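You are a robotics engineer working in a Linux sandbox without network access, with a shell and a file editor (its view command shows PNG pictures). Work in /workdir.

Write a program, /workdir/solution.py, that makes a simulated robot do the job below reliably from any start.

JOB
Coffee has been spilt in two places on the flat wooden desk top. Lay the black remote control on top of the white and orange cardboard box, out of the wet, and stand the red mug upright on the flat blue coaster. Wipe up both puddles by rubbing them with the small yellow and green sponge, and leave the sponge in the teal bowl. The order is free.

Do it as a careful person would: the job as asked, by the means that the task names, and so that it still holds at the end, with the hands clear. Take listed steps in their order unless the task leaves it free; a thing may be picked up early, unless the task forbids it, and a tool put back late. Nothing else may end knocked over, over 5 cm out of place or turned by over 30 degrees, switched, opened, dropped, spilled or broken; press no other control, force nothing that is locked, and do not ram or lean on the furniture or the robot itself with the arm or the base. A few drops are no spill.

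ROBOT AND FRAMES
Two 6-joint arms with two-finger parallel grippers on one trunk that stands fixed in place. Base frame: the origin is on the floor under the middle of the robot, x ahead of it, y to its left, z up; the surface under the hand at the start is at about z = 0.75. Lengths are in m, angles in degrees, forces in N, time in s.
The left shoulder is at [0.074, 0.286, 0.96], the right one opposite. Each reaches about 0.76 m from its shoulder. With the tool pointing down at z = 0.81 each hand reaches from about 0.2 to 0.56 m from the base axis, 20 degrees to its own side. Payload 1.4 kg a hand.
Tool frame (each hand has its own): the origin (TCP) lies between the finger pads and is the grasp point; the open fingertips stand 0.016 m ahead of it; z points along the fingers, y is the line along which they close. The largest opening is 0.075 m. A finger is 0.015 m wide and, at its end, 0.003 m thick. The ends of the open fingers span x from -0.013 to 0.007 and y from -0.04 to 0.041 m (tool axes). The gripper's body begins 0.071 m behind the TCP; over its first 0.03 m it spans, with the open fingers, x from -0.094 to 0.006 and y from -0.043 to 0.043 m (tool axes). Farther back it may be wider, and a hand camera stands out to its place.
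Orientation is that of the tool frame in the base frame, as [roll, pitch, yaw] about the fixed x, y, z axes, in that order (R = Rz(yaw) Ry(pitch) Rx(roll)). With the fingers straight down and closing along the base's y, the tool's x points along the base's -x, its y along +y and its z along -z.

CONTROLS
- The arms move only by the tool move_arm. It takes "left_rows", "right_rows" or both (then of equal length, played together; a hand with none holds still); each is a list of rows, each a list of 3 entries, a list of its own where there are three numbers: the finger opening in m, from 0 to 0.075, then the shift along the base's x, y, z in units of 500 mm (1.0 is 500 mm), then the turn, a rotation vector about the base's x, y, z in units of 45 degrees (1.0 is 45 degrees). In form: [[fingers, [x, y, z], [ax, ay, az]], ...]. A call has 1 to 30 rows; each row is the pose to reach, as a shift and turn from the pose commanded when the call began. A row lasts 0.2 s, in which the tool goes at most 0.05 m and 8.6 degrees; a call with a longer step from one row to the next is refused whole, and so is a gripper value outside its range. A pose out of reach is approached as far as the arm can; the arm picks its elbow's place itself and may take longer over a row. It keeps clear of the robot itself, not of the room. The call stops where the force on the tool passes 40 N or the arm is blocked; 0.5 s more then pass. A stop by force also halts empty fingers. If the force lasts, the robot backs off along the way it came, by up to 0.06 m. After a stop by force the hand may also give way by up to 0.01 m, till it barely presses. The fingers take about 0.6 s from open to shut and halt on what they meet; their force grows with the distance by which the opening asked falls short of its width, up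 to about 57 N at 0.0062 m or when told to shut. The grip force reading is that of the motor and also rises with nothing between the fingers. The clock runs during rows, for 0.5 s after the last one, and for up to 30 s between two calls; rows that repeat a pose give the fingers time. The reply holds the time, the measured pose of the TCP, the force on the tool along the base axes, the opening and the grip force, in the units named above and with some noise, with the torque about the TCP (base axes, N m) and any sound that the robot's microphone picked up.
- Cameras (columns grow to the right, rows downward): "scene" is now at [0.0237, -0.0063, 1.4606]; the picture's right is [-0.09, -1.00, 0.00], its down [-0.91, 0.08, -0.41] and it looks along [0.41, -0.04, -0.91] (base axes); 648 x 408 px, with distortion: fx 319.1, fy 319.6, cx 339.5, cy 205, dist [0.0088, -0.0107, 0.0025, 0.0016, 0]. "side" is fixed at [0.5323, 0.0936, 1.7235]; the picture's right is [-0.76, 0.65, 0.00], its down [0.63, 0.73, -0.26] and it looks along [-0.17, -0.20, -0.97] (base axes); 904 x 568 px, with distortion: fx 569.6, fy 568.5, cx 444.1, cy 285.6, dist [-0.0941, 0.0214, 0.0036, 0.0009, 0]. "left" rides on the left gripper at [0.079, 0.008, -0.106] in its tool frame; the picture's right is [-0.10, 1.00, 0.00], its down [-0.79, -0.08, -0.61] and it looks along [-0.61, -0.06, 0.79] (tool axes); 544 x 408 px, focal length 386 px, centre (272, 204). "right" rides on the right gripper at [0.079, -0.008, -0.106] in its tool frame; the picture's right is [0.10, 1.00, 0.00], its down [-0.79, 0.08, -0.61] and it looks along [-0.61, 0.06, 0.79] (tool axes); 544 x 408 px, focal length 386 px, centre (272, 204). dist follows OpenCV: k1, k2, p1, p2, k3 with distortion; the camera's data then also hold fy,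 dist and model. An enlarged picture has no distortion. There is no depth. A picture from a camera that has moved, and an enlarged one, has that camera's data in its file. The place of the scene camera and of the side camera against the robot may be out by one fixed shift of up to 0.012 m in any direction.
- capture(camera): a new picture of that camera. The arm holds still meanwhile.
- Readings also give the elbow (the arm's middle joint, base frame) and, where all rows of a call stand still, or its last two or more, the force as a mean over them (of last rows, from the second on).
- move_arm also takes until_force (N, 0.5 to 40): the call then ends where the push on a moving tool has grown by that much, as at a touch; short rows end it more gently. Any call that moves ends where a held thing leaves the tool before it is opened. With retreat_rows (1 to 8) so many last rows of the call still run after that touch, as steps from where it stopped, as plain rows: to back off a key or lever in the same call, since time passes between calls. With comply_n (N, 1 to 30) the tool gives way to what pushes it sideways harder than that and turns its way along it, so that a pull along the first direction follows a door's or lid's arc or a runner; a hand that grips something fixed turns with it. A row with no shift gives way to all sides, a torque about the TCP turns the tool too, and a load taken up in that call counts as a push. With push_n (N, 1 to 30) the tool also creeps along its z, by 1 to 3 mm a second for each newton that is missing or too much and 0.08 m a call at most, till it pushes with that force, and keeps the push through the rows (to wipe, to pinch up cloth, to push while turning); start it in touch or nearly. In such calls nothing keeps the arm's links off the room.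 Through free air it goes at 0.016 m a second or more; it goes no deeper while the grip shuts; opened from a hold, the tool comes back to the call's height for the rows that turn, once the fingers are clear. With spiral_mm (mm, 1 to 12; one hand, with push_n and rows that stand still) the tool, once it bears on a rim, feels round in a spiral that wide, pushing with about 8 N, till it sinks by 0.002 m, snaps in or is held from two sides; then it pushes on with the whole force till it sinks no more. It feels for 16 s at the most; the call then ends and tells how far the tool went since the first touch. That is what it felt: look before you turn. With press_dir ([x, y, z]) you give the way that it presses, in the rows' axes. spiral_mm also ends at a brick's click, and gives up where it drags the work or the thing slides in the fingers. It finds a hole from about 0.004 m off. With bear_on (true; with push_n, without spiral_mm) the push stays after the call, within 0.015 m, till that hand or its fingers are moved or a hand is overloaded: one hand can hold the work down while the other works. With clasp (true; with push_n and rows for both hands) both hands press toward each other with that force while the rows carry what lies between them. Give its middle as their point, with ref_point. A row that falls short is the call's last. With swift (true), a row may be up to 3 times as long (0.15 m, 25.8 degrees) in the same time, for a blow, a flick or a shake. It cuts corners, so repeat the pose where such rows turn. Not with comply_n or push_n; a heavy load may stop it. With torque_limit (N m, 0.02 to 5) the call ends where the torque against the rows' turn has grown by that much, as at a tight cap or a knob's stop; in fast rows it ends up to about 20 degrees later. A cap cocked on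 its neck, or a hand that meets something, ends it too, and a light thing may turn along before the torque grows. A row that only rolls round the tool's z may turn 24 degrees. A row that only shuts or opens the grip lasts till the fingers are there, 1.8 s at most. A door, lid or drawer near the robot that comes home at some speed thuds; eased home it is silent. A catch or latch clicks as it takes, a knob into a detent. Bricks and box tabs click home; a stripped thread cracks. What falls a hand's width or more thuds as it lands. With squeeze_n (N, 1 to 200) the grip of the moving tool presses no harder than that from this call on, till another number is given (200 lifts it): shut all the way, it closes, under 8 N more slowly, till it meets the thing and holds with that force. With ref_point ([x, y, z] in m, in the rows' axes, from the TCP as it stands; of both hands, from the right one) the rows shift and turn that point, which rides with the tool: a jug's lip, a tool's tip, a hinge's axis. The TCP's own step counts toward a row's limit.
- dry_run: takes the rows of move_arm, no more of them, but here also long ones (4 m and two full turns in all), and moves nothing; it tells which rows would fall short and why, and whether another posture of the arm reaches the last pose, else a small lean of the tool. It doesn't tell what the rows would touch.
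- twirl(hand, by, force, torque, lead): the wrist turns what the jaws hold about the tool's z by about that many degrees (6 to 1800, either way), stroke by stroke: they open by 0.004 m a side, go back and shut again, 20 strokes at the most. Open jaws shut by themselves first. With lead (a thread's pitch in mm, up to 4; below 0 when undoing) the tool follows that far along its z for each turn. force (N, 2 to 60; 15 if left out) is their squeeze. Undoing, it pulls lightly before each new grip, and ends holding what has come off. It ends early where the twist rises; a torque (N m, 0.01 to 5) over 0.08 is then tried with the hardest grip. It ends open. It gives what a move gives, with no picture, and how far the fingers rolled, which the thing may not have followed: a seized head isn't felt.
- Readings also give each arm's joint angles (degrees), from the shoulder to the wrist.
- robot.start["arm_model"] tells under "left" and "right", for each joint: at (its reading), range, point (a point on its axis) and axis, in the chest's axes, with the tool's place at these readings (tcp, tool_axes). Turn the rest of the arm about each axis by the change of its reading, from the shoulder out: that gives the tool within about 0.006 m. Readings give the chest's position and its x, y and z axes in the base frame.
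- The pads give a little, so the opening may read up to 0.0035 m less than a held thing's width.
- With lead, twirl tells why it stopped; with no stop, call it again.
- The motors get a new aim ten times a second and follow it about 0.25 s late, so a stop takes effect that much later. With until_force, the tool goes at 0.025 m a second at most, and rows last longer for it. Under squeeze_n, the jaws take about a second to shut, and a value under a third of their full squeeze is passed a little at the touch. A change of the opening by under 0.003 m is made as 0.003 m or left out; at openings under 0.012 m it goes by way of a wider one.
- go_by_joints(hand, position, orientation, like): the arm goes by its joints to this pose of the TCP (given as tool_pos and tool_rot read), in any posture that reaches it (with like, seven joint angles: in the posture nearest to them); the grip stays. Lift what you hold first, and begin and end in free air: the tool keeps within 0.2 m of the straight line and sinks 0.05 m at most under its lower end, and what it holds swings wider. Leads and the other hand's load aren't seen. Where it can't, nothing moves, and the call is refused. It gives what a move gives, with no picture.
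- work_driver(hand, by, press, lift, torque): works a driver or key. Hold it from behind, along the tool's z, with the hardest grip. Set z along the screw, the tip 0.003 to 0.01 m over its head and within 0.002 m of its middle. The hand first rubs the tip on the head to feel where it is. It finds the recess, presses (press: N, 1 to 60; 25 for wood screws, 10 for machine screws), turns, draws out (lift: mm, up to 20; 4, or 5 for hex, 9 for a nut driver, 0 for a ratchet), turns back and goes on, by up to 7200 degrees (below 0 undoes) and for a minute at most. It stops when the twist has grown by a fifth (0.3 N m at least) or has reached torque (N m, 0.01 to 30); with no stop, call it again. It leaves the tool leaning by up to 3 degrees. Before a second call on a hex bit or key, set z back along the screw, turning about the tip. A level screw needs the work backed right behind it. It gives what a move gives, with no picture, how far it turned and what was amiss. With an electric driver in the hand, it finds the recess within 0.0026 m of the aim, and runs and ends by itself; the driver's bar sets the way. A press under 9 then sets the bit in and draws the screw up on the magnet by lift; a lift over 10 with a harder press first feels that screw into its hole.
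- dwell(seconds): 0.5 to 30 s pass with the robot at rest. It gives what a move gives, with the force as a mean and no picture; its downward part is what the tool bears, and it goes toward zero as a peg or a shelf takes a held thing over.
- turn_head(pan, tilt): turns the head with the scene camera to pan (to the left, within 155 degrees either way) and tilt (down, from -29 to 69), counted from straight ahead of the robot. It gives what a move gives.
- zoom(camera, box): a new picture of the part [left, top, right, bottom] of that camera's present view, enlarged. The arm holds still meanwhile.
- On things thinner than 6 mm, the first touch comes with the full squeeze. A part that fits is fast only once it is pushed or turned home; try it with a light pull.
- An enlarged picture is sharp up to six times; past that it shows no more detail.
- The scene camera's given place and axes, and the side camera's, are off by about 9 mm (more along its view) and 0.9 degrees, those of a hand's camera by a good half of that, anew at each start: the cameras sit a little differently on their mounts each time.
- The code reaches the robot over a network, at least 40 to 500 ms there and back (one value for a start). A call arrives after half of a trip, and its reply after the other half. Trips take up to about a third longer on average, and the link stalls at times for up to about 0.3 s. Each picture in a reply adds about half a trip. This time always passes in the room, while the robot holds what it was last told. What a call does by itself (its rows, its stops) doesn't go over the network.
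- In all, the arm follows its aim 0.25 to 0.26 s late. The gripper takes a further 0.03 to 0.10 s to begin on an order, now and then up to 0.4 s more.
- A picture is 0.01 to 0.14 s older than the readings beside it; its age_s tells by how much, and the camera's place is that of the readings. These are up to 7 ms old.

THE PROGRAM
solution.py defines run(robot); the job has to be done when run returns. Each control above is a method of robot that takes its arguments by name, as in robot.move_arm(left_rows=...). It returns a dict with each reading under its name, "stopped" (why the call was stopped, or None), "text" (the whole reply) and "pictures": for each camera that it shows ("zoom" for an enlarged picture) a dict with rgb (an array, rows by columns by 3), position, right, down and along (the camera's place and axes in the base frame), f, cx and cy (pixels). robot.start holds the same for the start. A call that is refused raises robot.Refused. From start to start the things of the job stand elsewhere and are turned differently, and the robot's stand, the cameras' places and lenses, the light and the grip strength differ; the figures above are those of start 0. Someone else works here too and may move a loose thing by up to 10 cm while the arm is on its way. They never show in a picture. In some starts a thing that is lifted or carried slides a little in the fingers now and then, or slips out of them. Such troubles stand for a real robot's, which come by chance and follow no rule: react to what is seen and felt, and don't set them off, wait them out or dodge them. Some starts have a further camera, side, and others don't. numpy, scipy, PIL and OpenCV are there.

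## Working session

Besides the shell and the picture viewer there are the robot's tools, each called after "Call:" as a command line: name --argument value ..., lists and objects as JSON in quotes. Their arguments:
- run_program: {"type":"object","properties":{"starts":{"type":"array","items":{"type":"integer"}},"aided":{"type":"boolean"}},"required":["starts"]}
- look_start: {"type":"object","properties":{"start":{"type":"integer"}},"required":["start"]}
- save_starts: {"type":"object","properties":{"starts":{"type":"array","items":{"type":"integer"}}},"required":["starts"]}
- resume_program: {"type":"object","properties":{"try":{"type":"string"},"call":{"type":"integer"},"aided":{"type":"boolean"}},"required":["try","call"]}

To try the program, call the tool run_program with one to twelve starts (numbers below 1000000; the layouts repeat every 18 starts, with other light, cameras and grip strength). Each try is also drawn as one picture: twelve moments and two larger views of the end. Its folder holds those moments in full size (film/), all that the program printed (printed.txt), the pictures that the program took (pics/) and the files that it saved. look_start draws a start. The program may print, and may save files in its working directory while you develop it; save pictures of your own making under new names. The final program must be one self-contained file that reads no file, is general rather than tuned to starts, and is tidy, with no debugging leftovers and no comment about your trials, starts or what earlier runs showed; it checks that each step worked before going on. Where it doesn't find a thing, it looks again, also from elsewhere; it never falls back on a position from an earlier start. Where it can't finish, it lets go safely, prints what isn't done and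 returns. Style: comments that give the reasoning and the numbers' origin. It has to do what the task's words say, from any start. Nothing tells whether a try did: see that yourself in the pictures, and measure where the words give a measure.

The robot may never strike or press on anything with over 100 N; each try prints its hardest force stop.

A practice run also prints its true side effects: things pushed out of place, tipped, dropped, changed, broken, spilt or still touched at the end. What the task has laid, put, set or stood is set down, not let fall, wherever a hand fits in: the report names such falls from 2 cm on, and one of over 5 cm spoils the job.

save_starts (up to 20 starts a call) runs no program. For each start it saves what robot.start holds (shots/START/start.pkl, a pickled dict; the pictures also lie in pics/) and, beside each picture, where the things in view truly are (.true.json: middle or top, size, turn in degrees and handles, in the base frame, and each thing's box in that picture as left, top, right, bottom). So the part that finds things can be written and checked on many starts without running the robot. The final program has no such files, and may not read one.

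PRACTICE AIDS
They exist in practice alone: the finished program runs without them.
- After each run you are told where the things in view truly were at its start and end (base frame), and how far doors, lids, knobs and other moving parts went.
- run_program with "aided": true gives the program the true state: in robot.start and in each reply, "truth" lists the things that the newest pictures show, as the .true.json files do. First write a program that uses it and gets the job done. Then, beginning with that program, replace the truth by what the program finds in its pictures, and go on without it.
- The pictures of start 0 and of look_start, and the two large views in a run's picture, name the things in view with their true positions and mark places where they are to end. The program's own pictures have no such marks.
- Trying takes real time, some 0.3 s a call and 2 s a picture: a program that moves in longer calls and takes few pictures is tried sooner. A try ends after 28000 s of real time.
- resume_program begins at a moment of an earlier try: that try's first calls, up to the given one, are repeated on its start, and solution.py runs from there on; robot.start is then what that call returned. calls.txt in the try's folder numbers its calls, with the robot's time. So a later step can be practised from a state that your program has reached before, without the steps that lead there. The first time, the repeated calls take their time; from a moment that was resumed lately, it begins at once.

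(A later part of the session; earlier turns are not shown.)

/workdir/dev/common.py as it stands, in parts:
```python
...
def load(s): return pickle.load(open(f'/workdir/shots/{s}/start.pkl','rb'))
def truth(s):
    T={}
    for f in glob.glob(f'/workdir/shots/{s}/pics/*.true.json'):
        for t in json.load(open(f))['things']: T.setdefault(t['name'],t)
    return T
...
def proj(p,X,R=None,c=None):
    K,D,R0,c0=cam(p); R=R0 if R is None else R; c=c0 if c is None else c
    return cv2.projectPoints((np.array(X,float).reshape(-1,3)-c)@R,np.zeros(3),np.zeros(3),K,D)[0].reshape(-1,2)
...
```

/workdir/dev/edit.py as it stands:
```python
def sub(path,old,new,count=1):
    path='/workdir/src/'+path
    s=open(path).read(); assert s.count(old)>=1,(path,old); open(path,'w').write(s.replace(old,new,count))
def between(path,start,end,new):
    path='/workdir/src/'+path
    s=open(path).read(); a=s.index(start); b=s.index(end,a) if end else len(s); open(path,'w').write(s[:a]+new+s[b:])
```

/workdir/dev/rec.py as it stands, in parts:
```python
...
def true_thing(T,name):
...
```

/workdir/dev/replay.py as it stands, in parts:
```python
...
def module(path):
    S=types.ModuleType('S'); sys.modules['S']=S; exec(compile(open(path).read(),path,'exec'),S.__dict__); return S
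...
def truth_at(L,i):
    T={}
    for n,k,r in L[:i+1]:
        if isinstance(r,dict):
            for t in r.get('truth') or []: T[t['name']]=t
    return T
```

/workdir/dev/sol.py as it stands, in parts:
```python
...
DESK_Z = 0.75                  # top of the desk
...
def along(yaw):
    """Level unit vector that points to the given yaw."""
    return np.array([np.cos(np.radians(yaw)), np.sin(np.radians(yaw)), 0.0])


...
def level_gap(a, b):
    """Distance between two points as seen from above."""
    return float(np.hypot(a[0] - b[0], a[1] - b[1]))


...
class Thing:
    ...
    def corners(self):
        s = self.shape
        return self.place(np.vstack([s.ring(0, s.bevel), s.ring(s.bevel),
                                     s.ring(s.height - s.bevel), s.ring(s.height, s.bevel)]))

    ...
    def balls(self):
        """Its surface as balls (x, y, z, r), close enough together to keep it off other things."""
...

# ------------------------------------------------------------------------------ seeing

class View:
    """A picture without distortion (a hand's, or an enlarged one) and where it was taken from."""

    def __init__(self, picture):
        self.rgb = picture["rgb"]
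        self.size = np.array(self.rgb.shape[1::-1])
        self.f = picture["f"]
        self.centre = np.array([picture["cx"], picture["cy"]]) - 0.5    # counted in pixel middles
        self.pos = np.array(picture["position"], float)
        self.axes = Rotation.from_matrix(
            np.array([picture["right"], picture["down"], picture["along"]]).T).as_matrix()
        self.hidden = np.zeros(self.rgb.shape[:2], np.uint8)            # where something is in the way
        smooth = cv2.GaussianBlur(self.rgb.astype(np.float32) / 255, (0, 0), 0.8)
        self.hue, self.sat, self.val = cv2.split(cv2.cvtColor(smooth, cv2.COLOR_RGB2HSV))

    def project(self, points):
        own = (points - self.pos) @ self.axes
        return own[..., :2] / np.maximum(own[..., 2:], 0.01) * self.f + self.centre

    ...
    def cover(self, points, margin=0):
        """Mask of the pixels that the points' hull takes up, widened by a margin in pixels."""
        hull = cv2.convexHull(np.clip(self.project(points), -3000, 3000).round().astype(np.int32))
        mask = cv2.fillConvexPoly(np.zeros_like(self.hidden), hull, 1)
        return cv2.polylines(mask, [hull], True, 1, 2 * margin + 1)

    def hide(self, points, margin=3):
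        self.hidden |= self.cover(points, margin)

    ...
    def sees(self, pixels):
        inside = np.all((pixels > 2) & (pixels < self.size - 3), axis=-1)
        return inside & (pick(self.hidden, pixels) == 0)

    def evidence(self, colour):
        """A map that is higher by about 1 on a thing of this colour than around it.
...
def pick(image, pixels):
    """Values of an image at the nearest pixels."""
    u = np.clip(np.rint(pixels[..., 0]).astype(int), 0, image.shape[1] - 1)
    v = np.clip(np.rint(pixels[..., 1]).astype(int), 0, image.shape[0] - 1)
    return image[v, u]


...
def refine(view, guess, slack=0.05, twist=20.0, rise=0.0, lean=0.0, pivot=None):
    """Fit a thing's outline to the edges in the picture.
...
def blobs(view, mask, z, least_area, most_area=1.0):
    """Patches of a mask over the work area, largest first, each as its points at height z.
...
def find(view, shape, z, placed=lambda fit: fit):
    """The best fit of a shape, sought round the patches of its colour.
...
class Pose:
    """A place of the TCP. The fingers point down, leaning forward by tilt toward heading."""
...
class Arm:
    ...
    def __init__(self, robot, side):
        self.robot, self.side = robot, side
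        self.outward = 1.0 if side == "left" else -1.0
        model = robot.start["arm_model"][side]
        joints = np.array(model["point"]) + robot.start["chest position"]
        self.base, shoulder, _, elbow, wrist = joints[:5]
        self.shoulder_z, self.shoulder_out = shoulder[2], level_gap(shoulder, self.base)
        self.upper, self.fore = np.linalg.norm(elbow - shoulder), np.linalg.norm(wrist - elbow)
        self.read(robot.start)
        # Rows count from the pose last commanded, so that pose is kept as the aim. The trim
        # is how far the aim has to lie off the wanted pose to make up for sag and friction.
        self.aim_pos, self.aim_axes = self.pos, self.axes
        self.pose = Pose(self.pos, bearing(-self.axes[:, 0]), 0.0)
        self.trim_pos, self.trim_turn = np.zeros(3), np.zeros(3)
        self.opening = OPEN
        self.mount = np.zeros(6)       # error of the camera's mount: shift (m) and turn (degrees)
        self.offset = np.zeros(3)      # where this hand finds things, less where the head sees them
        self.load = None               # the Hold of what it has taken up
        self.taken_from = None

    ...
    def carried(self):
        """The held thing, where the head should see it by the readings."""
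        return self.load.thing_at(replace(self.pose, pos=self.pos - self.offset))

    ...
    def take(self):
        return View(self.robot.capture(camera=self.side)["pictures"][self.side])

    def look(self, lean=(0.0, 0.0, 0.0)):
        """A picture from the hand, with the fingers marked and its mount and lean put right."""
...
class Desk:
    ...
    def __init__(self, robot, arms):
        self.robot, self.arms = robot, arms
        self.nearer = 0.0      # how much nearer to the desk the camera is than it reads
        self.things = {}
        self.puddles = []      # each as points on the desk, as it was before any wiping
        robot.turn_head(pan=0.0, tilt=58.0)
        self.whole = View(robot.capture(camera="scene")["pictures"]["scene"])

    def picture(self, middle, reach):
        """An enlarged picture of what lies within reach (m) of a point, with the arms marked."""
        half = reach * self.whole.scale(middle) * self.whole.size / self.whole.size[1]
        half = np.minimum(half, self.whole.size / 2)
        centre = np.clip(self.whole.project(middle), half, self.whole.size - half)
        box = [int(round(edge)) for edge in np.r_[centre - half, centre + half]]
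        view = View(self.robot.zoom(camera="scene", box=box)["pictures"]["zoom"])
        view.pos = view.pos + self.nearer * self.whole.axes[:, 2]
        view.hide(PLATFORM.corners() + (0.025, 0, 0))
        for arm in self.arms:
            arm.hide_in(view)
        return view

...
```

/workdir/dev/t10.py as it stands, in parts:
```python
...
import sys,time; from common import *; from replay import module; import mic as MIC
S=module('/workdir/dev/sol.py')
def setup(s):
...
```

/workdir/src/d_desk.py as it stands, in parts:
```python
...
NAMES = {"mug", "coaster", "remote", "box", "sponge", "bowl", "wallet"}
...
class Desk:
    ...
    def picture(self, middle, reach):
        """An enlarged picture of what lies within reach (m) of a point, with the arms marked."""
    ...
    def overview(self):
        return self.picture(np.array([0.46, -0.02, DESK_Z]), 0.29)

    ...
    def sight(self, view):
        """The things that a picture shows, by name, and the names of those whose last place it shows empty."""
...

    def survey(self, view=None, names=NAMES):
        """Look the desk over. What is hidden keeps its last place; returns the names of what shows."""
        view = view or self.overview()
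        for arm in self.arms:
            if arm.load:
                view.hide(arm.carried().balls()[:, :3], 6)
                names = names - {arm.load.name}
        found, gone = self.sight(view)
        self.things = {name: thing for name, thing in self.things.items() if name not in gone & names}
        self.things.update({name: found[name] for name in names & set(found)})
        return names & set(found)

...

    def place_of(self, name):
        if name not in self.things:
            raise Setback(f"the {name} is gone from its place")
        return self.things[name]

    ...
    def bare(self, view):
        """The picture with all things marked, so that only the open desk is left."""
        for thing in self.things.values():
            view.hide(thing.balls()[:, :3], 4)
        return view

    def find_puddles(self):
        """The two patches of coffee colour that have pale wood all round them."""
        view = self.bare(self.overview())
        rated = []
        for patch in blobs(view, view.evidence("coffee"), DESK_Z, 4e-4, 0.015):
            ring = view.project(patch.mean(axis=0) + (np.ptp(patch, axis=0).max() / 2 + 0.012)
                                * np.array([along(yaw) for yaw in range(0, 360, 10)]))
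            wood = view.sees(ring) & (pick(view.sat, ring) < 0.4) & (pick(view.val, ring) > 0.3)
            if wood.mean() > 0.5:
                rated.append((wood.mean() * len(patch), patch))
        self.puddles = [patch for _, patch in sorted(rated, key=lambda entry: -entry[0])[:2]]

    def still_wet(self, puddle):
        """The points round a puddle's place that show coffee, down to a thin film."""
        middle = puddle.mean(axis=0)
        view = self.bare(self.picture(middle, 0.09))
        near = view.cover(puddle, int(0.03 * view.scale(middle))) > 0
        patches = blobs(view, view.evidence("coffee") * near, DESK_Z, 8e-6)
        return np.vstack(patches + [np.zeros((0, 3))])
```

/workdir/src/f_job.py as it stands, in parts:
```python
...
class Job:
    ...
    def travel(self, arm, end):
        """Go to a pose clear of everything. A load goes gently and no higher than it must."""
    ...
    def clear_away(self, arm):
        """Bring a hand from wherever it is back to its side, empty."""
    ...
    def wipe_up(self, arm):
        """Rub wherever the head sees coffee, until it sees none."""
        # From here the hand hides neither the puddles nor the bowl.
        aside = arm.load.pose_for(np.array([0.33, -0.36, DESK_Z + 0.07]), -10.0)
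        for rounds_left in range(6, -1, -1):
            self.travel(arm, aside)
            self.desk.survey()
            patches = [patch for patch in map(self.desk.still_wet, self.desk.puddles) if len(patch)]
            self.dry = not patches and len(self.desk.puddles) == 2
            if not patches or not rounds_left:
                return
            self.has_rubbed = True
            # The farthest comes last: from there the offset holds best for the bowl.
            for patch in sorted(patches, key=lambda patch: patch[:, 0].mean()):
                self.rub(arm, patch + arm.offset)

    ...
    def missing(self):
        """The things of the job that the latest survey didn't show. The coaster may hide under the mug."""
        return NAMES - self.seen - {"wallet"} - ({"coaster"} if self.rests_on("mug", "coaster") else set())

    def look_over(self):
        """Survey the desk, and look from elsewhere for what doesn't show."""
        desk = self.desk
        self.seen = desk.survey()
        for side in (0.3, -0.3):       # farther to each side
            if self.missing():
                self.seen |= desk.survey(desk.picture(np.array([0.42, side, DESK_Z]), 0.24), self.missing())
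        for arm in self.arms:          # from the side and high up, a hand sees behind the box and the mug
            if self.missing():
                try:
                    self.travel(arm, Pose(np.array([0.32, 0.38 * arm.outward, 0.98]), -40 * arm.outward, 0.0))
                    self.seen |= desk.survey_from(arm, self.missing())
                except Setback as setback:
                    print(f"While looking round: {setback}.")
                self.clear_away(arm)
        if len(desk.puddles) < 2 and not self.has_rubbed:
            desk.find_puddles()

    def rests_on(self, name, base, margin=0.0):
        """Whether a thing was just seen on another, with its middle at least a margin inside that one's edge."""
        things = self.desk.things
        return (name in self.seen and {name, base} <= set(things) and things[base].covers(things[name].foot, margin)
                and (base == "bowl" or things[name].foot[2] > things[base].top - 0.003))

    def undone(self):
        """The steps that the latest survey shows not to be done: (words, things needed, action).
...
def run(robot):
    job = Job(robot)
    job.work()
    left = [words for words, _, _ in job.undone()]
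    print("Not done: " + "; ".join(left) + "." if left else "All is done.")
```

```bash
cd /workdir/dev && cat > wb.py <<'E'
from common import *
starts=list(range(18))+list(range(200,240))
def hsv(rgb): return cv2.split(cv2.cvtColor(cv2.GaussianBlur(rgb.astype(np.float32)/255,(0,0),0.8),cv2.COLOR_RGB2HSV))
rows=[]
for s in starts:
    d=load(s); T=truth(s); out=f'{s:3d}'
    for c in ('scene','left','right'):
        rgb=d['pictures'][c]['rgb'].astype(np.float32); h,S,v=hsv(rgb)
        wood=(h>5)&(h<60)&(S>.1)&(S<.48)&(v>.35)&(v<.97)
        if c=='scene':
            p=d['pictures'][c]; m=np.zeros(h.shape,np.uint8); off=np.array(T['sponge']['centre'])*0
            cv2.fillConvexPoly(m,proj(p,[(.3,0,.75),(.7,0,.75),(.7,-.2,.75),(.3,-.2,.75)]).astype(np.int32),1); wood&=m>0
        w=np.median(rgb[wood],axis=0); 
        out+=f' | {c[0]} wood {wood.sum():6d} R/G {w[0]/w[1]:.2f} B/G {w[2]/w[1]:.2f} G {w[1]:3.0f} h{np.median(h[wood]):3.0f} s{np.median(S[wood]):.2f}'
        if c=='scene':
            tj=[t for t in json.load(open(f'/workdir/shots/{s}/pics/000_scene.true.json'))['things'] if t['name']=='thermal box']
            if tj:
                b=np.array(tj[0]['box'] if 'box' in tj[0] else tj[0]['box_px']).astype(int); m=np.zeros(h.shape,bool); m[b[1]:b[3],b[0]:b[2]]=1; m&=(v>.55)&(S<.3)&(v<.98)
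                if m.sum()>50: k=np.median(rgb[m],axis=0); out+=f' box {k[0]/k[1]:.2f} {k[2]/k[1]:.2f} s{np.median(S[m]):.2f}'
                else: out+=' '*20
            else: out+=' '*20
    print(out)
E
python - <<'E'
import json; print(json.load(open('/workdir/shots/200/pics/000_scene.true.json'))['things'][0])
E
python wb.py
```

```text
{'name': 'remote control', 'centre': [0.49, 0.0, 0.76], 'size': [0.042, 0.18, 0.02], 'yaw': -90.0, 'tilt': 0, 'foot_top_z': [0.75, 0.77], 'box': [271, 158, 299, 219]}
  0 | s wood   6657 R/G 1.15 B/G 0.89 G 113 h 26 s0.22                     | l wood  82195 R/G 1.17 B/G 0.87 G 146 h 26 s0.25 | r wood  91992 R/G 1.17 B/G 0.89 G 120 h 24 s0.24
  1 | s wood   4941 R/G 1.13 B/G 0.87 G 105 h 30 s0.24 box 0.99 0.97 s0.03 | l wood  48475 R/G 1.08 B/G 0.91 G 131 h 30 s0.16 | r wood  92921 R/G 1.08 B/G 0.91 G 132 h 31 s0.15
  2 | s wood   6926 R/G 1.18 B/G 0.91 G 111 h 21 s0.22 box 1.02 0.99 s0.03 | l wood  68332 R/G 1.13 B/G 0.92 G 159 h 23 s0.20 | r wood  92076 R/G 1.12 B/G 0.90 G 138 h 26 s0.19
  3 | s wood   5059 R/G 1.15 B/G 0.87 G 111 h 27 s0.24 box 1.01 0.97 s0.03 | l wood  72252 R/G 1.15 B/G 0.91 G 156 h 22 s0.22 | r wood  84241 R/G 1.12 B/G 0.92 G 141 h 24 s0.18
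  4 | s wood   3785 R/G 1.13 B/G 0.89 G 128 h 26 s0.21 box 1.00 0.99 s0.02 | l wood  63940 R/G 1.14 B/G 0.88 G 138 h 26 s0.23 | r wood  82677 R/G 1.17 B/G 0.88 G 116 h 26 s0.26
  5 | s wood   2621 R/G 1.14 B/G 0.87 G 121 h 26 s0.23 box 1.04 0.97 s0.03 | l wood  63386 R/G 1.15 B/G 0.88 G 154 h 26 s0.24 | r wood  95069 R/G 1.12 B/G 0.89 G 132 h 27 s0.20
  6 | s wood   4079 R/G 1.12 B/G 0.91 G 104 h 26 s0.19                     | l wood  72292 R/G 1.14 B/G 0.89 G 144 h 26 s0.22 | r wood  94952 R/G 1.12 B/G 0.90 G 147 h 26 s0.20
  7 | s wood   4453 R/G 1.17 B/G 0.86 G  93 h 27 s0.27 box 1.02 0.95 s0.06 | l wood  62356 R/G 1.18 B/G 0.89 G 137 h 23 s0.25 | r wood  89901 R/G 1.16 B/G 0.87 G 128 h 26 s0.24
  8 | s wood   4988 R/G 1.08 B/G 0.91 G 113 h 30 s0.16 box 0.97 0.99 s0.07 | l wood  54604 R/G 1.12 B/G 0.90 G 134 h 27 s0.19 | r wood  91767 R/G 1.13 B/G 0.88 G 142 h 27 s0.23
  9 | s wood   8010 R/G 1.23 B/G 0.87 G 119 h 22 s0.29 box 1.06 0.96 s0.08 | l wood  67914 R/G 1.17 B/G 0.90 G 152 h 21 s0.23 | r wood  92895 R/G 1.17 B/G 0.88 G 137 h 24 s0.25
 10 | s wood   3882 R/G 1.20 B/G 0.87 G 103 h 24 s0.27 box 1.04 0.97 s0.06 | l wood  56498 R/G 1.12 B/G 0.90 G 134 h 28 s0.21 | r wood  90237 R/G 1.14 B/G 0.90 G 174 h 25 s0.21
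 11 | s wood   7068 R/G 1.19 B/G 0.88 G 104 h 22 s0.26 box 1.03 0.98 s0.04 | l wood  64149 R/G 1.14 B/G 0.88 G 153 h 27 s0.25 | r wood  90252 R/G 1.14 B/G 0.91 G 129 h 27 s0.19
 12 | s wood   6741 R/G 1.18 B/G 0.87 G 117 h 26 s0.27 box 1.01 0.96 s0.05 | l wood  53367 R/G 1.08 B/G 0.92 G 142 h 31 s0.15 | r wood  91786 R/G 1.12 B/G 0.90 G 144 h 29 s0.20
 13 | s wood   5914 R/G 1.15 B/G 0.85 G 110 h 30 s0.26 box 1.01 0.93 s0.10 | l wood  74755 R/G 1.16 B/G 0.86 G 159 h 28 s0.27 | r wood  98256 R/G 1.13 B/G 0.86 G 127 h 31 s0.24
 14 | s wood   3995 R/G 1.12 B/G 0.92 G 103 h 23 s0.18 box 0.98 1.01 s0.04 | l wood  58100 R/G 1.12 B/G 0.90 G 147 h 26 s0.20 | r wood  79548 R/G 1.12 B/G 0.91 G 136 h 25 s0.18
 15 | s wood   5809 R/G 1.16 B/G 0.86 G 114 h 28 s0.25 box 1.02 0.95 s0.08 | l wood  75901 R/G 1.12 B/G 0.89 G 144 h 29 s0.21 | r wood 106988 R/G 1.18 B/G 0.85 G 142 h 28 s0.27
 16 | s wood   5448 R/G 1.11 B/G 0.91 G 116 h 26 s0.16 box 0.96 1.02 s0.06 | l wood  67058 R/G 1.15 B/G 0.90 G 144 h 24 s0.22 | r wood  86528 R/G 1.14 B/G 0.90 G 133 h 25 s0.20
 17 | s wood   6545 R/G 1.17 B/G 0.88 G 127 h 25 s0.25 box 1.02 0.97 s0.04 | l wood  77165 R/G 1.17 B/G 0.89 G 143 h 24 s0.25 | r wood  96078 R/G 1.19 B/G 0.88 G 127 h 24 s0.26
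200 | s wood   5119 R/G 1.16 B/G 0.86 G 100 h 27 s0.26 box 1.01 0.96 s0.08 | l wood  63331 R/G 1.11 B/G 0.89 G 159 h 30 s0.21 | r wood  78000 R/G 1.10 B/G 0.92 G 131 h 29 s0.15
201 | s wood   3334 R/G 1.10 B/G 0.91 G 114 h 29 s0.17 box 0.97 1.00 s0.06 | l wood  63744 R/G 1.16 B/G 0.88 G 128 h 24 s0.26 | r wood  88081 R/G 1.13 B/G 0.90 G 122 h 25 s0.20
202 | s wood   4923 R/G 1.12 B/G 0.91 G 117 h 24 s0.18 box 0.98 1.01 s0.05 | l wood  66972 R/G 1.13 B/G 0.88 G 157 h 28 s0.22 | r wood  71688 R/G 1.10 B/G 0.94 G 134 h 21 s0.14
203 | s wood   2139 R/G 1.15 B/G 0.85 G 108 h 30 s0.25 box 1.00 0.95 s0.04 | l wood  49510 R/G 1.13 B/G 0.89 G 149 h 28 s0.22 | r wood  87506 R/G 1.09 B/G 0.87 G 143 h 35 s0.20
204 | s wood   4406 R/G 1.08 B/G 0.92 G 119 h 33 s0.15 box 0.99 0.99 s0.09 | l wood  43312 R/G 1.11 B/G 0.91 G 133 h 27 s0.18 | r wood  93121 R/G 1.13 B/G 0.88 G 143 h 29 s0.21
205 | s wood   4057 R/G 1.20 B/G 0.85 G  96 h 26 s0.28 box 1.03 0.94 s0.10 | l wood  58989 R/G 1.12 B/G 0.89 G 152 h 28 s0.22 | r wood  90778 R/G 1.14 B/G 0.89 G 142 h 28 s0.21
206 | s wood   6774 R/G 1.17 B/G 0.89 G 114 h 23 s0.23 box 1.02 0.98 s0.02 | l wood  64197 R/G 1.23 B/G 0.86 G 125 h 23 s0.29 | r wood  99473 R/G 1.19 B/G 0.88 G 140 h 24 s0.26
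207 | s wood   7517 R/G 1.18 B/G 0.87 G 119 h 24 s0.26 box 1.03 0.97 s0.08 | l wood  59217 R/G 1.10 B/G 0.92 G 145 h 25 s0.17 | r wood  96182 R/G 1.16 B/G 0.88 G 132 h 26 s0.24
208 | s wood   4280 R/G 1.12 B/G 0.90 G 139 h 28 s0.18 box 1.02 0.99 s0.03 | l wood  51991 R/G 1.10 B/G 0.91 G 167 h 27 s0.20 | r wood  87386 R/G 1.13 B/G 0.84 G 130 h 33 s0.26
209 | s wood   5671 R/G 1.11 B/G 0.90 G 123 h 31 s0.18 box 0.97 0.99 s0.05 | l wood  62373 R/G 1.14 B/G 0.88 G 135 h 29 s0.24 | r wood  87284 R/G 1.16 B/G 0.87 G 122 h 29 s0.24
210 | s wood   4137 R/G 1.19 B/G 0.88 G 101 h 24 s0.27 box 1.02 0.97 s0.05 | l wood  62277 R/G 1.14 B/G 0.89 G 166 h 23 s0.22 | r wood  94089 R/G 1.15 B/G 0.89 G 131 h 27 s0.22
211 | s wood   5406 R/G 1.19 B/G 0.86 G 115 h 25 s0.27 box 1.03 0.97 s0.09 | l wood  58047 R/G 1.10 B/G 0.93 G 169 h 25 s0.16 | r wood 109279 R/G 1.22 B/G 0.87 G 120 h 24 s0.28
212 | s wood   4303 R/G 1.16 B/G 0.88 G 105 h 26 s0.25 box 1.02 0.97 s0.04 | l wood  57384 R/G 1.11 B/G 0.88 G 144 h 29 s0.21 | r wood  78368 R/G 1.15 B/G 0.90 G 135 h 24 s0.22
213 | s wood   5654 R/G 1.14 B/G 0.89 G 112 h 24 s0.21 box 0.98 1.01 s0.02 | l wood  70109 R/G 1.16 B/G 0.89 G 116 h 25 s0.23 | r wood  91109 R/G 1.17 B/G 0.88 G 145 h 24 s0.23
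214 | s wood   5047 R/G 1.13 B/G 0.88 G 129 h 27 s0.22 box 1.00 0.98 s0.01 | l wood  68143 R/G 1.16 B/G 0.89 G 157 h 25 s0.24 | r wood  88193 R/G 1.16 B/G 0.88 G 137 h 24 s0.23
215 | s wood   4629 R/G 1.19 B/G 0.84 G 122 h 26 s0.28 box 1.06 0.94 s0.08 | l wood  73025 R/G 1.15 B/G 0.88 G 158 h 26 s0.22 | r wood  95445 R/G 1.15 B/G 0.90 G 124 h 23 s0.22
216 | s wood   4908 R/G 1.14 B/G 0.89 G 110 h 27 s0.22                     | l wood  72395 R/G 1.16 B/G 0.84 G 129 h 29 s0.27 | r wood  97226 R/G 1.14 B/G 0.85 G 124 h 31 s0.25
217 | s wood   4634 R/G 1.13 B/G 0.92 G 106 h 23 s0.19 box 0.99 1.01 s0.03 | l wood  59944 R/G 1.11 B/G 0.91 G 148 h 25 s0.18 | r wood  94751 R/G 1.19 B/G 0.89 G 122 h 23 s0.25
218 | s wood   4264 R/G 1.16 B/G 0.88 G 103 h 26 s0.23 box 1.00 0.98 s0.03 | l wood  65217 R/G 1.12 B/G 0.92 G 161 h 24 s0.20 | r wood  90380 R/G 1.16 B/G 0.91 G 117 h 21 s0.21
219 | s wood   1953 R/G 1.16 B/G 0.88 G 104 h 27 s0.26 box 1.01 0.96 s0.04 | l wood  68560 R/G 1.13 B/G 0.87 G 136 h 28 s0.24 | r wood  91569 R/G 1.14 B/G 0.86 G 129 h 29 s0.25
220 | s wood   4762 R/G 1.18 B/G 0.89 G 114 h 24 s0.25 box 1.03 0.98 s0.03 | l wood  49071 R/G 1.13 B/G 0.90 G 139 h 26 s0.23 | r wood  84863 R/G 1.17 B/G 0.89 G 127 h 24 s0.24
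221 | s wood   3566 R/G 1.20 B/G 0.88 G 104 h 22 s0.26 box 1.04 0.98 s0.03 | l wood  65744 R/G 1.14 B/G 0.89 G 140 h 25 s0.22 | r wood  87866 R/G 1.15 B/G 0.90 G 124 h 22 s0.21
222 | s wood   3692 R/G 1.16 B/G 0.90 G 118 h 24 s0.22 box 1.04 0.98 s0.02 | l wood  60685 R/G 1.16 B/G 0.88 G 155 h 24 s0.24 | r wood  91472 R/G 1.15 B/G 0.90 G 127 h 24 s0.22
223 | s wood   5919 R/G 1.16 B/G 0.88 G 101 h 26 s0.23 box 1.00 0.98 s0.03 | l wood  53756 R/G 1.12 B/G 0.91 G 153 h 26 s0.21 | r wood  93857 R/G 1.15 B/G 0.88 G 136 h 28 s0.24
224 | s wood   4750 R/G 1.20 B/G 0.90 G 108 h 20 s0.25 box 1.04 0.98 s0.05 | l wood  71144 R/G 1.14 B/G 0.89 G 137 h 25 s0.22 | r wood  86658 R/G 1.16 B/G 0.90 G 112 h 23 s0.22
225 | s wood   8605 R/G 1.15 B/G 0.89 G 123 h 25 s0.23 box 1.02 0.98 s0.02 | l wood  49284 R/G 1.07 B/G 0.93 G 129 h 27 s0.12 | r wood  82776 R/G 1.08 B/G 0.90 G 137 h 31 s0.17
226 | s wood   1718 R/G 1.17 B/G 0.88 G 115 h 25 s0.25 box 1.02 0.98 s0.04 | l wood  61467 R/G 1.14 B/G 0.89 G 171 h 25 s0.23 | r wood  94573 R/G 1.20 B/G 0.86 G 133 h 24 s0.28
227 | s wood   7677 R/G 1.15 B/G 0.90 G 115 h 24 s0.22 box 1.00 0.99 s0.02 | l wood  67622 R/G 1.18 B/G 0.89 G 134 h 23 s0.26 | r wood  88459 R/G 1.16 B/G 0.90 G 128 h 24 s0.22
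228 | s wood   5441 R/G 1.16 B/G 0.92 G 107 h 21 s0.22 box 1.03 1.00 s0.03 | l wood  63209 R/G 1.14 B/G 0.93 G 162 h 19 s0.20 | r wood  93428 R/G 1.16 B/G 0.91 G 138 h 22 s0.22
229 | s wood   6525 R/G 1.14 B/G 0.91 G 114 h 22 s0.20 box 0.98 1.01 s0.03 | l wood  65489 R/G 1.12 B/G 0.92 G 136 h 24 s0.18 | r wood  82755 R/G 1.12 B/G 0.93 G 116 h 23 s0.17
230 | s wood   4560 R/G 1.18 B/G 0.88 G 106 h 24 s0.26 box 1.02 0.97 s0.04 | l wood  58977 R/G 1.16 B/G 0.88 G 134 h 25 s0.24 | r wood  77684 R/G 1.14 B/G 0.88 G 127 h 26 s0.23
231 | s wood   5109 R/G 1.14 B/G 0.90 G 110 h 23 s0.20 box 1.05 0.97 s0.04 | l wood  64194 R/G 1.14 B/G 0.93 G 134 h 22 s0.20 | r wood  96802 R/G 1.15 B/G 0.90 G 137 h 22 s0.21
232 | s wood   5703 R/G 1.12 B/G 0.85 G 128 h 31 s0.24 box 1.00 0.95 s0.04 | l wood  61166 R/G 1.09 B/G 0.88 G 165 h 34 s0.20 | r wood  97611 R/G 1.15 B/G 0.84 G 150 h 30 s0.27
233 | s wood   5329 R/G 1.17 B/G 0.90 G 127 h 22 s0.24 box 1.03 0.99 s0.03 | l wood  72109 R/G 1.13 B/G 0.91 G 148 h 26 s0.20 | r wood  81235 R/G 1.14 B/G 0.90 G 109 h 25 s0.21
234 | s wood   7163 R/G 1.13 B/G 0.89 G 121 h 28 s0.21 box 1.00 0.98 s0.03 | l wood  47474 R/G 1.11 B/G 0.92 G 164 h 26 s0.18 | r wood  96307 R/G 1.13 B/G 0.88 G 139 h 28 s0.23
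235 | s wood   6210 R/G 1.19 B/G 0.88 G 105 h 24 s0.26 box 1.03 0.97 s0.05 | l wood  53382 R/G 1.16 B/G 0.89 G 131 h 25 s0.24 | r wood  90564 R/G 1.14 B/G 0.89 G 125 h 26 s0.22
236 | s wood   6378 R/G 1.13 B/G 0.88 G 103 h 28 s0.22 box 0.98 0.99 s0.03 | l wood  73190 R/G 1.15 B/G 0.88 G 139 h 26 s0.24 | r wood  88896 R/G 1.09 B/G 0.90 G 135 h 32 s0.18
237 | s wood   3517 R/G 1.20 B/G 0.84 G 101 h 28 s0.29 box 1.04 0.94 s0.09 | l wood  62354 R/G 1.10 B/G 0.92 G 143 h 27 s0.18 | r wood  99073 R/G 1.13 B/G 0.85 G 137 h 32 s0.25
238 | s wood   3815 R/G 1.17 B/G 0.86 G 115 h 26 s0.26 box 1.02 0.96 s0.05 | l wood  69857 R/G 1.13 B/G 0.86 G 141 h 30 s0.24 | r wood  82454 R/G 1.12 B/G 0.87 G 134 h 29 s0.23
239 | s wood   5432 R/G 1.21 B/G 0.83 G 124 h 26 s0.31 box 1.05 0.94 s0.10 | l wood  37634 R/G 1.12 B/G 0.90 G 143 h 26 s0.21 | r wood  91298 R/G 1.20 B/G 0.86 G 122 h 25 s0.29
```

```bash
cd /workdir/dev && python - <<'E'
from edit import *
sub('b_vision.py','''class View:
    """A picture without distortion (a hand's, or an enlarged one) and where it was taken from."""

    def __init__(self, picture):
''','''def white_balance(pixels):
    """Gains for red, green and blue that take a camera's colour cast out, judged by the desk's wood."""
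    pixels = pixels.reshape(-1, 1, 3).astype(np.float32) / 255
    hue, sat, val = cv2.split(cv2.cvtColor(pixels, cv2.COLOR_RGB2HSV))
    wood = pixels[(hue > 5) & (hue < 60) & (sat > 0.1) & (sat < 0.48) & (val > 0.35) & (val < 0.97)]
    if len(wood) < 1000:
        return np.ones(3)
    colour = np.median(wood, axis=0)
    return WOOD * colour[1] / colour


class View:
    """A picture without distortion (a hand's, or an enlarged one) and where it was taken from."""

    def __init__(self, picture, gains=(1.0, 1.0, 1.0)):
''')
sub('b_vision.py','''        smooth = cv2.GaussianBlur(self.rgb.astype(np.float32) / 255, (0, 0), 0.8)
''','''        balanced = np.where(self.rgb < 255, np.minimum(self.rgb * gains / 255, 1), 1)   # glare stays white
        smooth = cv2.GaussianBlur(balanced.astype(np.float32), (0, 0), 0.8)
''')
sub('b_vision.py','''# ------------------------------------------------------------------------------ seeing

''','''# ------------------------------------------------------------------------------ seeing

WOOD = np.array([1.15, 1.0, 0.885])    # the desk's red, green and blue where the box looks white


''')
sub('c_arm.py','''        self.mount = np.zeros(6) ''','''        self.gains = white_balance(robot.start["pictures"][side]["rgb"])
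        self.mount = np.zeros(6) ''')
sub('c_arm.py','''["pictures"][self.side])''','''["pictures"][self.side], self.gains)''')
sub('d_desk.py','''["pictures"]["scene"])
''','''["pictures"]["scene"])
        ahead = self.whole.cover(np.array([(x, y, DESK_Z) for x in (0.3, 0.75) for y in (-0.25, 0.1)]))
        self.gains = white_balance(self.whole.rgb[ahead > 0])
''')
sub('d_desk.py','''["pictures"]["zoom"])''','''["pictures"]["zoom"], self.gains)''')
E
sed -i 's/self.rgb \* gains \/ 255/self.rgb * np.array(gains) \/ 255/' ../src/b_vision.py
bash build.sh; cat > t30.py <<'E'
from replay import *
N=module('/workdir/dev/sol.py')
for f in sorted(glob.glob('/workdir/runs/01[345]_*/log.pkl')):
    L=pickle.load(open(f,'rb'))
    whole=N.View([r for n,k,r in L if n=='capture'][0]['pictures']['scene'])
    ahead=whole.cover(np.array([(x,y,.75) for x in (.3,.75) for y in (-.25,.1)])); g=N.white_balance(whole.rgb[ahead>0])
    z=[r for n,k,r in L if n=='zoom'][0]['pictures']['zoom']; gz=N.white_balance(z['rgb'])
    T=truth_at(L,12); box=true_thing(N,T,'box'); out=''
    for gg in ((1,1,1),g):
        v=N.View(z,gg); b=N.find(v,N.BOX,.753); b=N.refine(v,b,rise=.02)[0]; m=(v.cover(b.corners())>0)&(v.val>.5)&(v.sat<.35)
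        wood=(v.hue>5)&(v.hue<60)&(v.sat>.05)&(v.sat<.48)&(v.val>.35)&(v.cover(np.array([(x,y,.75) for x in (.3,.75) for y in (-.25,0)]))>0)
        out+=f' | sup {b.support:.2f} white {np.percentile(v.sat[m],[50,80]).round(2)} wood {np.percentile(v.sat[wood],[3,50]).round(2)}'
    print(f.split('/')[-2][:12].ljust(12),g[[0,2]].round(2),gz[[0,2]].round(2),*[N.white_balance(L[0][2]['pictures'][s]['rgb'])[[0,2]].round(2) for s in('left','right')],out,flush=True)
E
python t30.py
```

```text
013_start19  [1.   0.99] [1.03 0.97] [1.02 1.  ] [0.99 1.  ]  | sup 0.92 white [0.01 0.02] wood [0.16 0.21] | sup 0.91 white [0.01 0.02] wood [0.16 0.21]
013_start20  [0.99 0.99] [1.01 0.98] [1.02 1.  ] [1.01 0.98]  | sup 0.81 white [0.01 0.04] wood [0.17 0.23] | sup 0.81 white [0.02 0.04] wood [0.17 0.23]
013_start23  [1.   0.96] [1.   0.95] [1.01 1.  ] [1.02 0.94]  | sup 0.88 white [0.03 0.04] wood [0.14 0.21] | sup 0.88 white [0.01 0.02] wood [0.18 0.24]
013_start24  [0.98 1.03] [1.   1.01] [0.94 1.07] [1.01 1.02]  | sup 0.79 white [0.07 0.09] wood [0.22 0.27] | sup 0.83 white [0.02 0.05] wood [0.18 0.24]
013_start25  [0.98 0.98] [1.   0.96] [0.95 1.02] [1.02 0.98]  | sup 0.73 white [0.02 0.07] wood [0.17 0.22] | sup 0.73 white [0.02 0.07] wood [0.17 0.22]
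013_start26  [1.04 0.98] [1.05 0.97] [0.99 1.  ] [1.   0.98]  | sup 0.97 white [0.03 0.04] wood [0.11 0.16] | sup 0.98 white [0.04 0.06] wood [0.16 0.22]
013_start28  [1.   0.99] [1.01 0.98] [1.01 0.99] [1.05 0.98]  | sup 0.92 white [0.01 0.02] wood [0.17 0.22] | sup 0.92 white [0.02 0.03] wood [0.17 0.23]
013_start29  [0.98 1.04] [1.02 1.03] [1.   1.01] [0.97 1.02]  | sup 0.99 white [0.05 0.06] wood [0.21 0.26] | sup 1.00 white [0.02 0.02] wood [0.15 0.21]
013_start30  [1.01 0.97] [1.03 0.95] [1.03 0.98] [1.   1.01]  | sup 0.88 white [0.03 0.04] wood [0.13 0.2 ] | sup 0.89 white [0.02 0.04] wood [0.17 0.23]
013_start31  [1.   1.02] [1.01 0.99] [1.02 0.99] [1.04 0.98]  | sup 0.86 white [0.03 0.04] wood [0.16 0.23] | sup 0.89 white [0.01 0.03] wood [0.15 0.22]
013_start32  [1.01 0.96] [1.03 0.96] [1.06 0.97] [1.05 0.99]  | sup 0.86 white [0.01 0.03] wood [0.13 0.19] | sup 0.85 white [0.02 0.05] wood [0.17 0.23]
013_start33  [0.99 0.98] [1.01 0.97] [1.01 0.96] [1.   0.97]  | sup 0.72 white [0.01 0.06] wood [0.1  0.21] | sup 0.72 white [0.02 0.07] wood [0.11 0.22]
014_start19  [1.   0.99] [1.03 0.97] [1.02 1.  ] [0.99 1.  ]  | sup 0.91 white [0.01 0.02] wood [0.16 0.2 ] | sup 0.91 white [0.01 0.02] wood [0.16 0.21]
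014_start24  [0.98 1.03] [1.   1.01] [0.94 1.07] [1.01 1.02]  | sup 0.79 white [0.07 0.09] wood [0.22 0.27] | sup 0.83 white [0.02 0.05] wood [0.18 0.24]
014_start29  [0.98 1.04] [1.01 1.02] [1.   1.01] [0.97 1.02]  | sup 1.00 white [0.05 0.05] wood [0.21 0.26] | sup 1.00 white [0.02 0.02] wood [0.15 0.21]
014_start30  [1.01 0.97] [1.03 0.96] [1.03 0.98] [1.   1.01]  | sup 0.88 white [0.03 0.05] wood [0.13 0.2 ] | sup 0.88 white [0.02 0.04] wood [0.17 0.23]
014_start32  [1.01 0.96] [1.03 0.95] [1.06 0.97] [1.05 0.99]  | sup 0.86 white [0.   0.03] wood [0.13 0.19] | sup 0.87 white [0.02 0.05] wood [0.17 0.23]
014_start36  [1.04 0.97] [1.05 0.96] [1.   0.98] [1.07 0.96]  | sup 0.79 white [0.05 0.07] wood [0.1  0.16] | sup 0.77 white [0.03 0.05] wood [0.17 0.22]
014_start39  [0.97 1.01] [0.98 1.  ] [0.98 1.02] [1.04 0.99]  | sup 0.99 white [0.06 0.07] wood [0.21 0.27] | sup 0.99 white [0.03 0.04] wood [0.19 0.24]
014_start40  [1.09 0.98] [1.09 0.99] [1.01 1.01] [1.01 0.99]  | sup 0.97 white [0.1  0.11] wood [0.06 0.12] | sup 0.96 white [0.01 0.02] wood [0.14 0.21]
014_start45  [1.02 1.  ] [1.04 0.99] [1.01 0.99] [1.01 1.01]  | sup 0.86 white [0.03 0.04] wood [0.14 0.21] | sup 0.85 white [0.02 0.04] wood [0.16 0.23]
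014_start52  [1.04 0.98] [1.05 0.99] [1.04 1.01] [1.02 1.02]  | sup 0.70 white [0.06 0.08] wood [0.06 0.16] | sup 0.69 white [0.02 0.03] wood [0.11 0.21]
014_start53  [1.02 0.97] [1.04 0.96] [1.01 0.98] [1.02 0.99]  | sup 0.79 white [0.03 0.04] wood [0.11 0.18] | sup 0.79 white [0.03 0.03] wood [0.15 0.22]
014_start57  [1.05 0.97] [1.04 0.97] [0.9  1.07] [1.02 0.99]  | sup 1.00 white [0.05 0.05] wood [0.11 0.17] | sup 1.00 white [0.03 0.05] wood [0.18 0.24]
015_start21  [1.02 0.98] [1.03 0.98] [1.04 1.  ] [1.   1.01]  | sup 0.99 white [0.01 0.02] wood [0.15 0.21] | sup 0.99 white [0.03 0.05] wood [0.18 0.24]
015_start23  [0.99 0.96] [1.   0.95] [1.01 1.  ] [1.02 0.94]  | sup 0.91 white [0.03 0.04] wood [0.14 0.21] | sup 0.89 white [0.02 0.02] wood [0.17 0.23]
015_start24  [0.98 1.03] [1.   1.01] [0.94 1.07] [1.01 1.02]  | sup 0.79 white [0.07 0.09] wood [0.22 0.27] | sup 0.83 white [0.02 0.05] wood [0.18 0.24]
015_start27  [0.98 1.01] [0.99 1.01] [1.01 0.98] [1.   0.99]  | sup 0.90 white [0.05 0.13] wood [0.14 0.25] | sup 0.96 white [0.03 0.1 ] wood [0.11 0.23]
015_start29  [0.98 1.04] [1.01 1.02] [1.   1.01] [0.97 1.02]  | sup 1.00 white [0.05 0.05] wood [0.21 0.26] | sup 1.00 white [0.02 0.02] wood [0.15 0.21]
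015_start34  [1. 1.] [1.01 1.  ] [0.96 1.02] [0.98 1.  ]  | sup 0.82 white [0.02 0.04] wood [0.11 0.22] | sup 0.82 white [0.03 0.05] wood [0.12 0.23]
015_start38  [0.96 1.06] [0.98 1.04] [0.98 1.02] [1.   1.01]  | sup 0.69 white [0.1  0.13] wood [0.24 0.3 ] | sup 0.80 white [0.02 0.05] wood [0.16 0.22]
015_start40  [1.09 0.98] [1.09 0.99] [1.01 1.01] [1.01 0.99]  | sup 0.97 white [0.1  0.11] wood [0.06 0.12] | sup 0.96 white [0.01 0.02] wood [0.14 0.21]
015_start41  [0.99 1.  ] [1.02 0.99] [1.04 0.99] [0.96 1.03]  | sup 0.93 white [0.02 0.03] wood [0.18 0.24] | sup 0.91 white [0.01 0.02] wood [0.17 0.23]
015_start43  [0.99 1.09] [1.02 1.08] [0.94 1.07] [0.99 1.01]  | sup 0.64 white [0.09 0.15] wood [0.24 0.29] | sup 0.72 white [0.02 0.07] wood [0.17 0.22]
015_start46  [0.88 1.04] [0.91 1.04] [0.99 1.  ] [1.01 1.  ]  | sup 0.62 white [0.17 0.18] wood [0.3  0.35] | sup 0.93 white [0.03 0.04] wood [0.18 0.23]
015_start52  [1.04 0.98] [1.05 0.99] [1.04 1.01] [1.02 1.02]  | sup 0.71 white [0.06 0.08] wood [0.06 0.16] | sup 0.70 white [0.02 0.03] wood [0.11 0.21]
```

```bash
cd /workdir/dev && python - <<'E'
from edit import *
between('d_desk.py','''    def survey(self''','''    def place_of(self''','''    def survey(self, view=None, names=NAMES, by_head=True):
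        """Look the desk over. What is hidden keeps its last place; returns the names of what shows."""
        view = view or self.overview()
        for arm in self.arms:
            if arm.load:
                view.hide(arm.carried().balls()[:, :3], 6)
                names = names - {arm.load.name}
        found, gone = self.sight(view)
        self.things = {name: thing for name, thing in self.things.items() if name not in gone & names}
        # What only a hand has seen is left without support, so that the head won't take it for gone.
        self.things.update({name: replace(found[name], support=found[name].support * by_head)
                            for name in names & set(found)})
        return names & set(found)

''')
between('d_desk.py','''    def find_puddles(self''','''    def still_wet(self''','''    def find_puddles(self, view):
        """Make the puddles up to two, from the patches of coffee colour that have pale wood all round them."""
        rated = []
        for patch in blobs(self.bare(view), view.evidence("coffee"), DESK_Z, 4e-4, 0.015):
            middle = patch.mean(axis=0)
            ring = view.project(middle + (np.ptp(patch, axis=0).max() / 2 + 0.012)
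                                * np.array([along(yaw) for yaw in range(0, 360, 10)]))
            wood = view.sees(ring) & (pick(view.sat, ring) < 0.4) & (pick(view.val, ring) > 0.3)
            if wood.mean() > 0.5 and all(level_gap(middle, known.mean(axis=0)) > 0.06 for known in self.puddles):
                rated.append((wood.mean() * len(patch), patch))
        self.puddles = (self.puddles + [patch for _, patch in sorted(rated, key=lambda entry: -entry[0])])[:2]

''')
sub('f_job.py','''            patches = [patch for patch in map(self.desk.still_wet, self.desk.puddles) if len(patch)]
            self.dry = not patches and len(self.desk.puddles) == 2
            if not patches or not rounds_left:
''','''            patches = self.desk.puddles
            if self.has_rubbed:
                patches = [patch for patch in map(self.desk.still_wet, patches) if len(patch)]
            self.dry = not patches
            if self.dry or not rounds_left:
''')
between('f_job.py','''    def look_over(self''','''    def rests_on(self''','''    def outlooks(self):
        """Pictures of the desk, one after the other as they are asked for, and whether each is the head's."""
        yield self.desk.overview(), True
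        for side in (0.3, -0.3):       # farther to each side
            yield self.desk.picture(np.array([0.42, side, DESK_Z]), 0.24), True
        for arm in self.arms:          # from the side and high up, a hand sees behind the box and the mug
            try:
                self.travel(arm, Pose(np.array([0.32, 0.38 * arm.outward, 0.98]), -40 * arm.outward, 0.0))
            except Setback as setback:
                print(f"While looking round: {setback}.")
            view = arm.look()
            self.clear_away(arm)
            yield view, False

    def look_over(self):
        """Survey the desk, and look from elsewhere for what doesn't show."""
        desk, self.seen = self.desk, set()
        for view, by_head in self.outlooks():
            self.seen |= desk.survey(view, self.missing() if self.seen else NAMES, by_head)
            if not self.has_rubbed:    # later on, a smear could pass for a puddle
                desk.find_puddles(view)
            if not self.missing() and (self.has_rubbed or len(desk.puddles) == 2):
                return

''')
sub('f_job.py','''    left = [words for words, _, _ in job.undone()]
''','''    left = [words for words, _, _ in job.undone()]
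    if len(job.desk.puddles) < 2:
        left.append("finding both puddles")
''')
E
bash mk.sh; sed -n '/def survey/,/return names/p' ../src/d_desk.py | head -3; grep -n "def survey" *.py
```

```text
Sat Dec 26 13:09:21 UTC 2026
    def survey(self, view=None, names=NAMES, by_head=True):
        """Look the desk over. What is hidden keeps its last place; returns the names of what shows."""
        view = view or self.overview()
chg.py:9:        def survey(self,view=None,names=S.NAMES):
sol.py:928:    def survey(self, view=None, names=NAMES, by_head=True):
sv.py:6:    def survey(self,view=None,names=S.NAMES):
t22.py:10:        def survey(self,view=None,names=S.NAMES):
t29.py:5:    def survey(self,view=None,names=S.NAMES):
```

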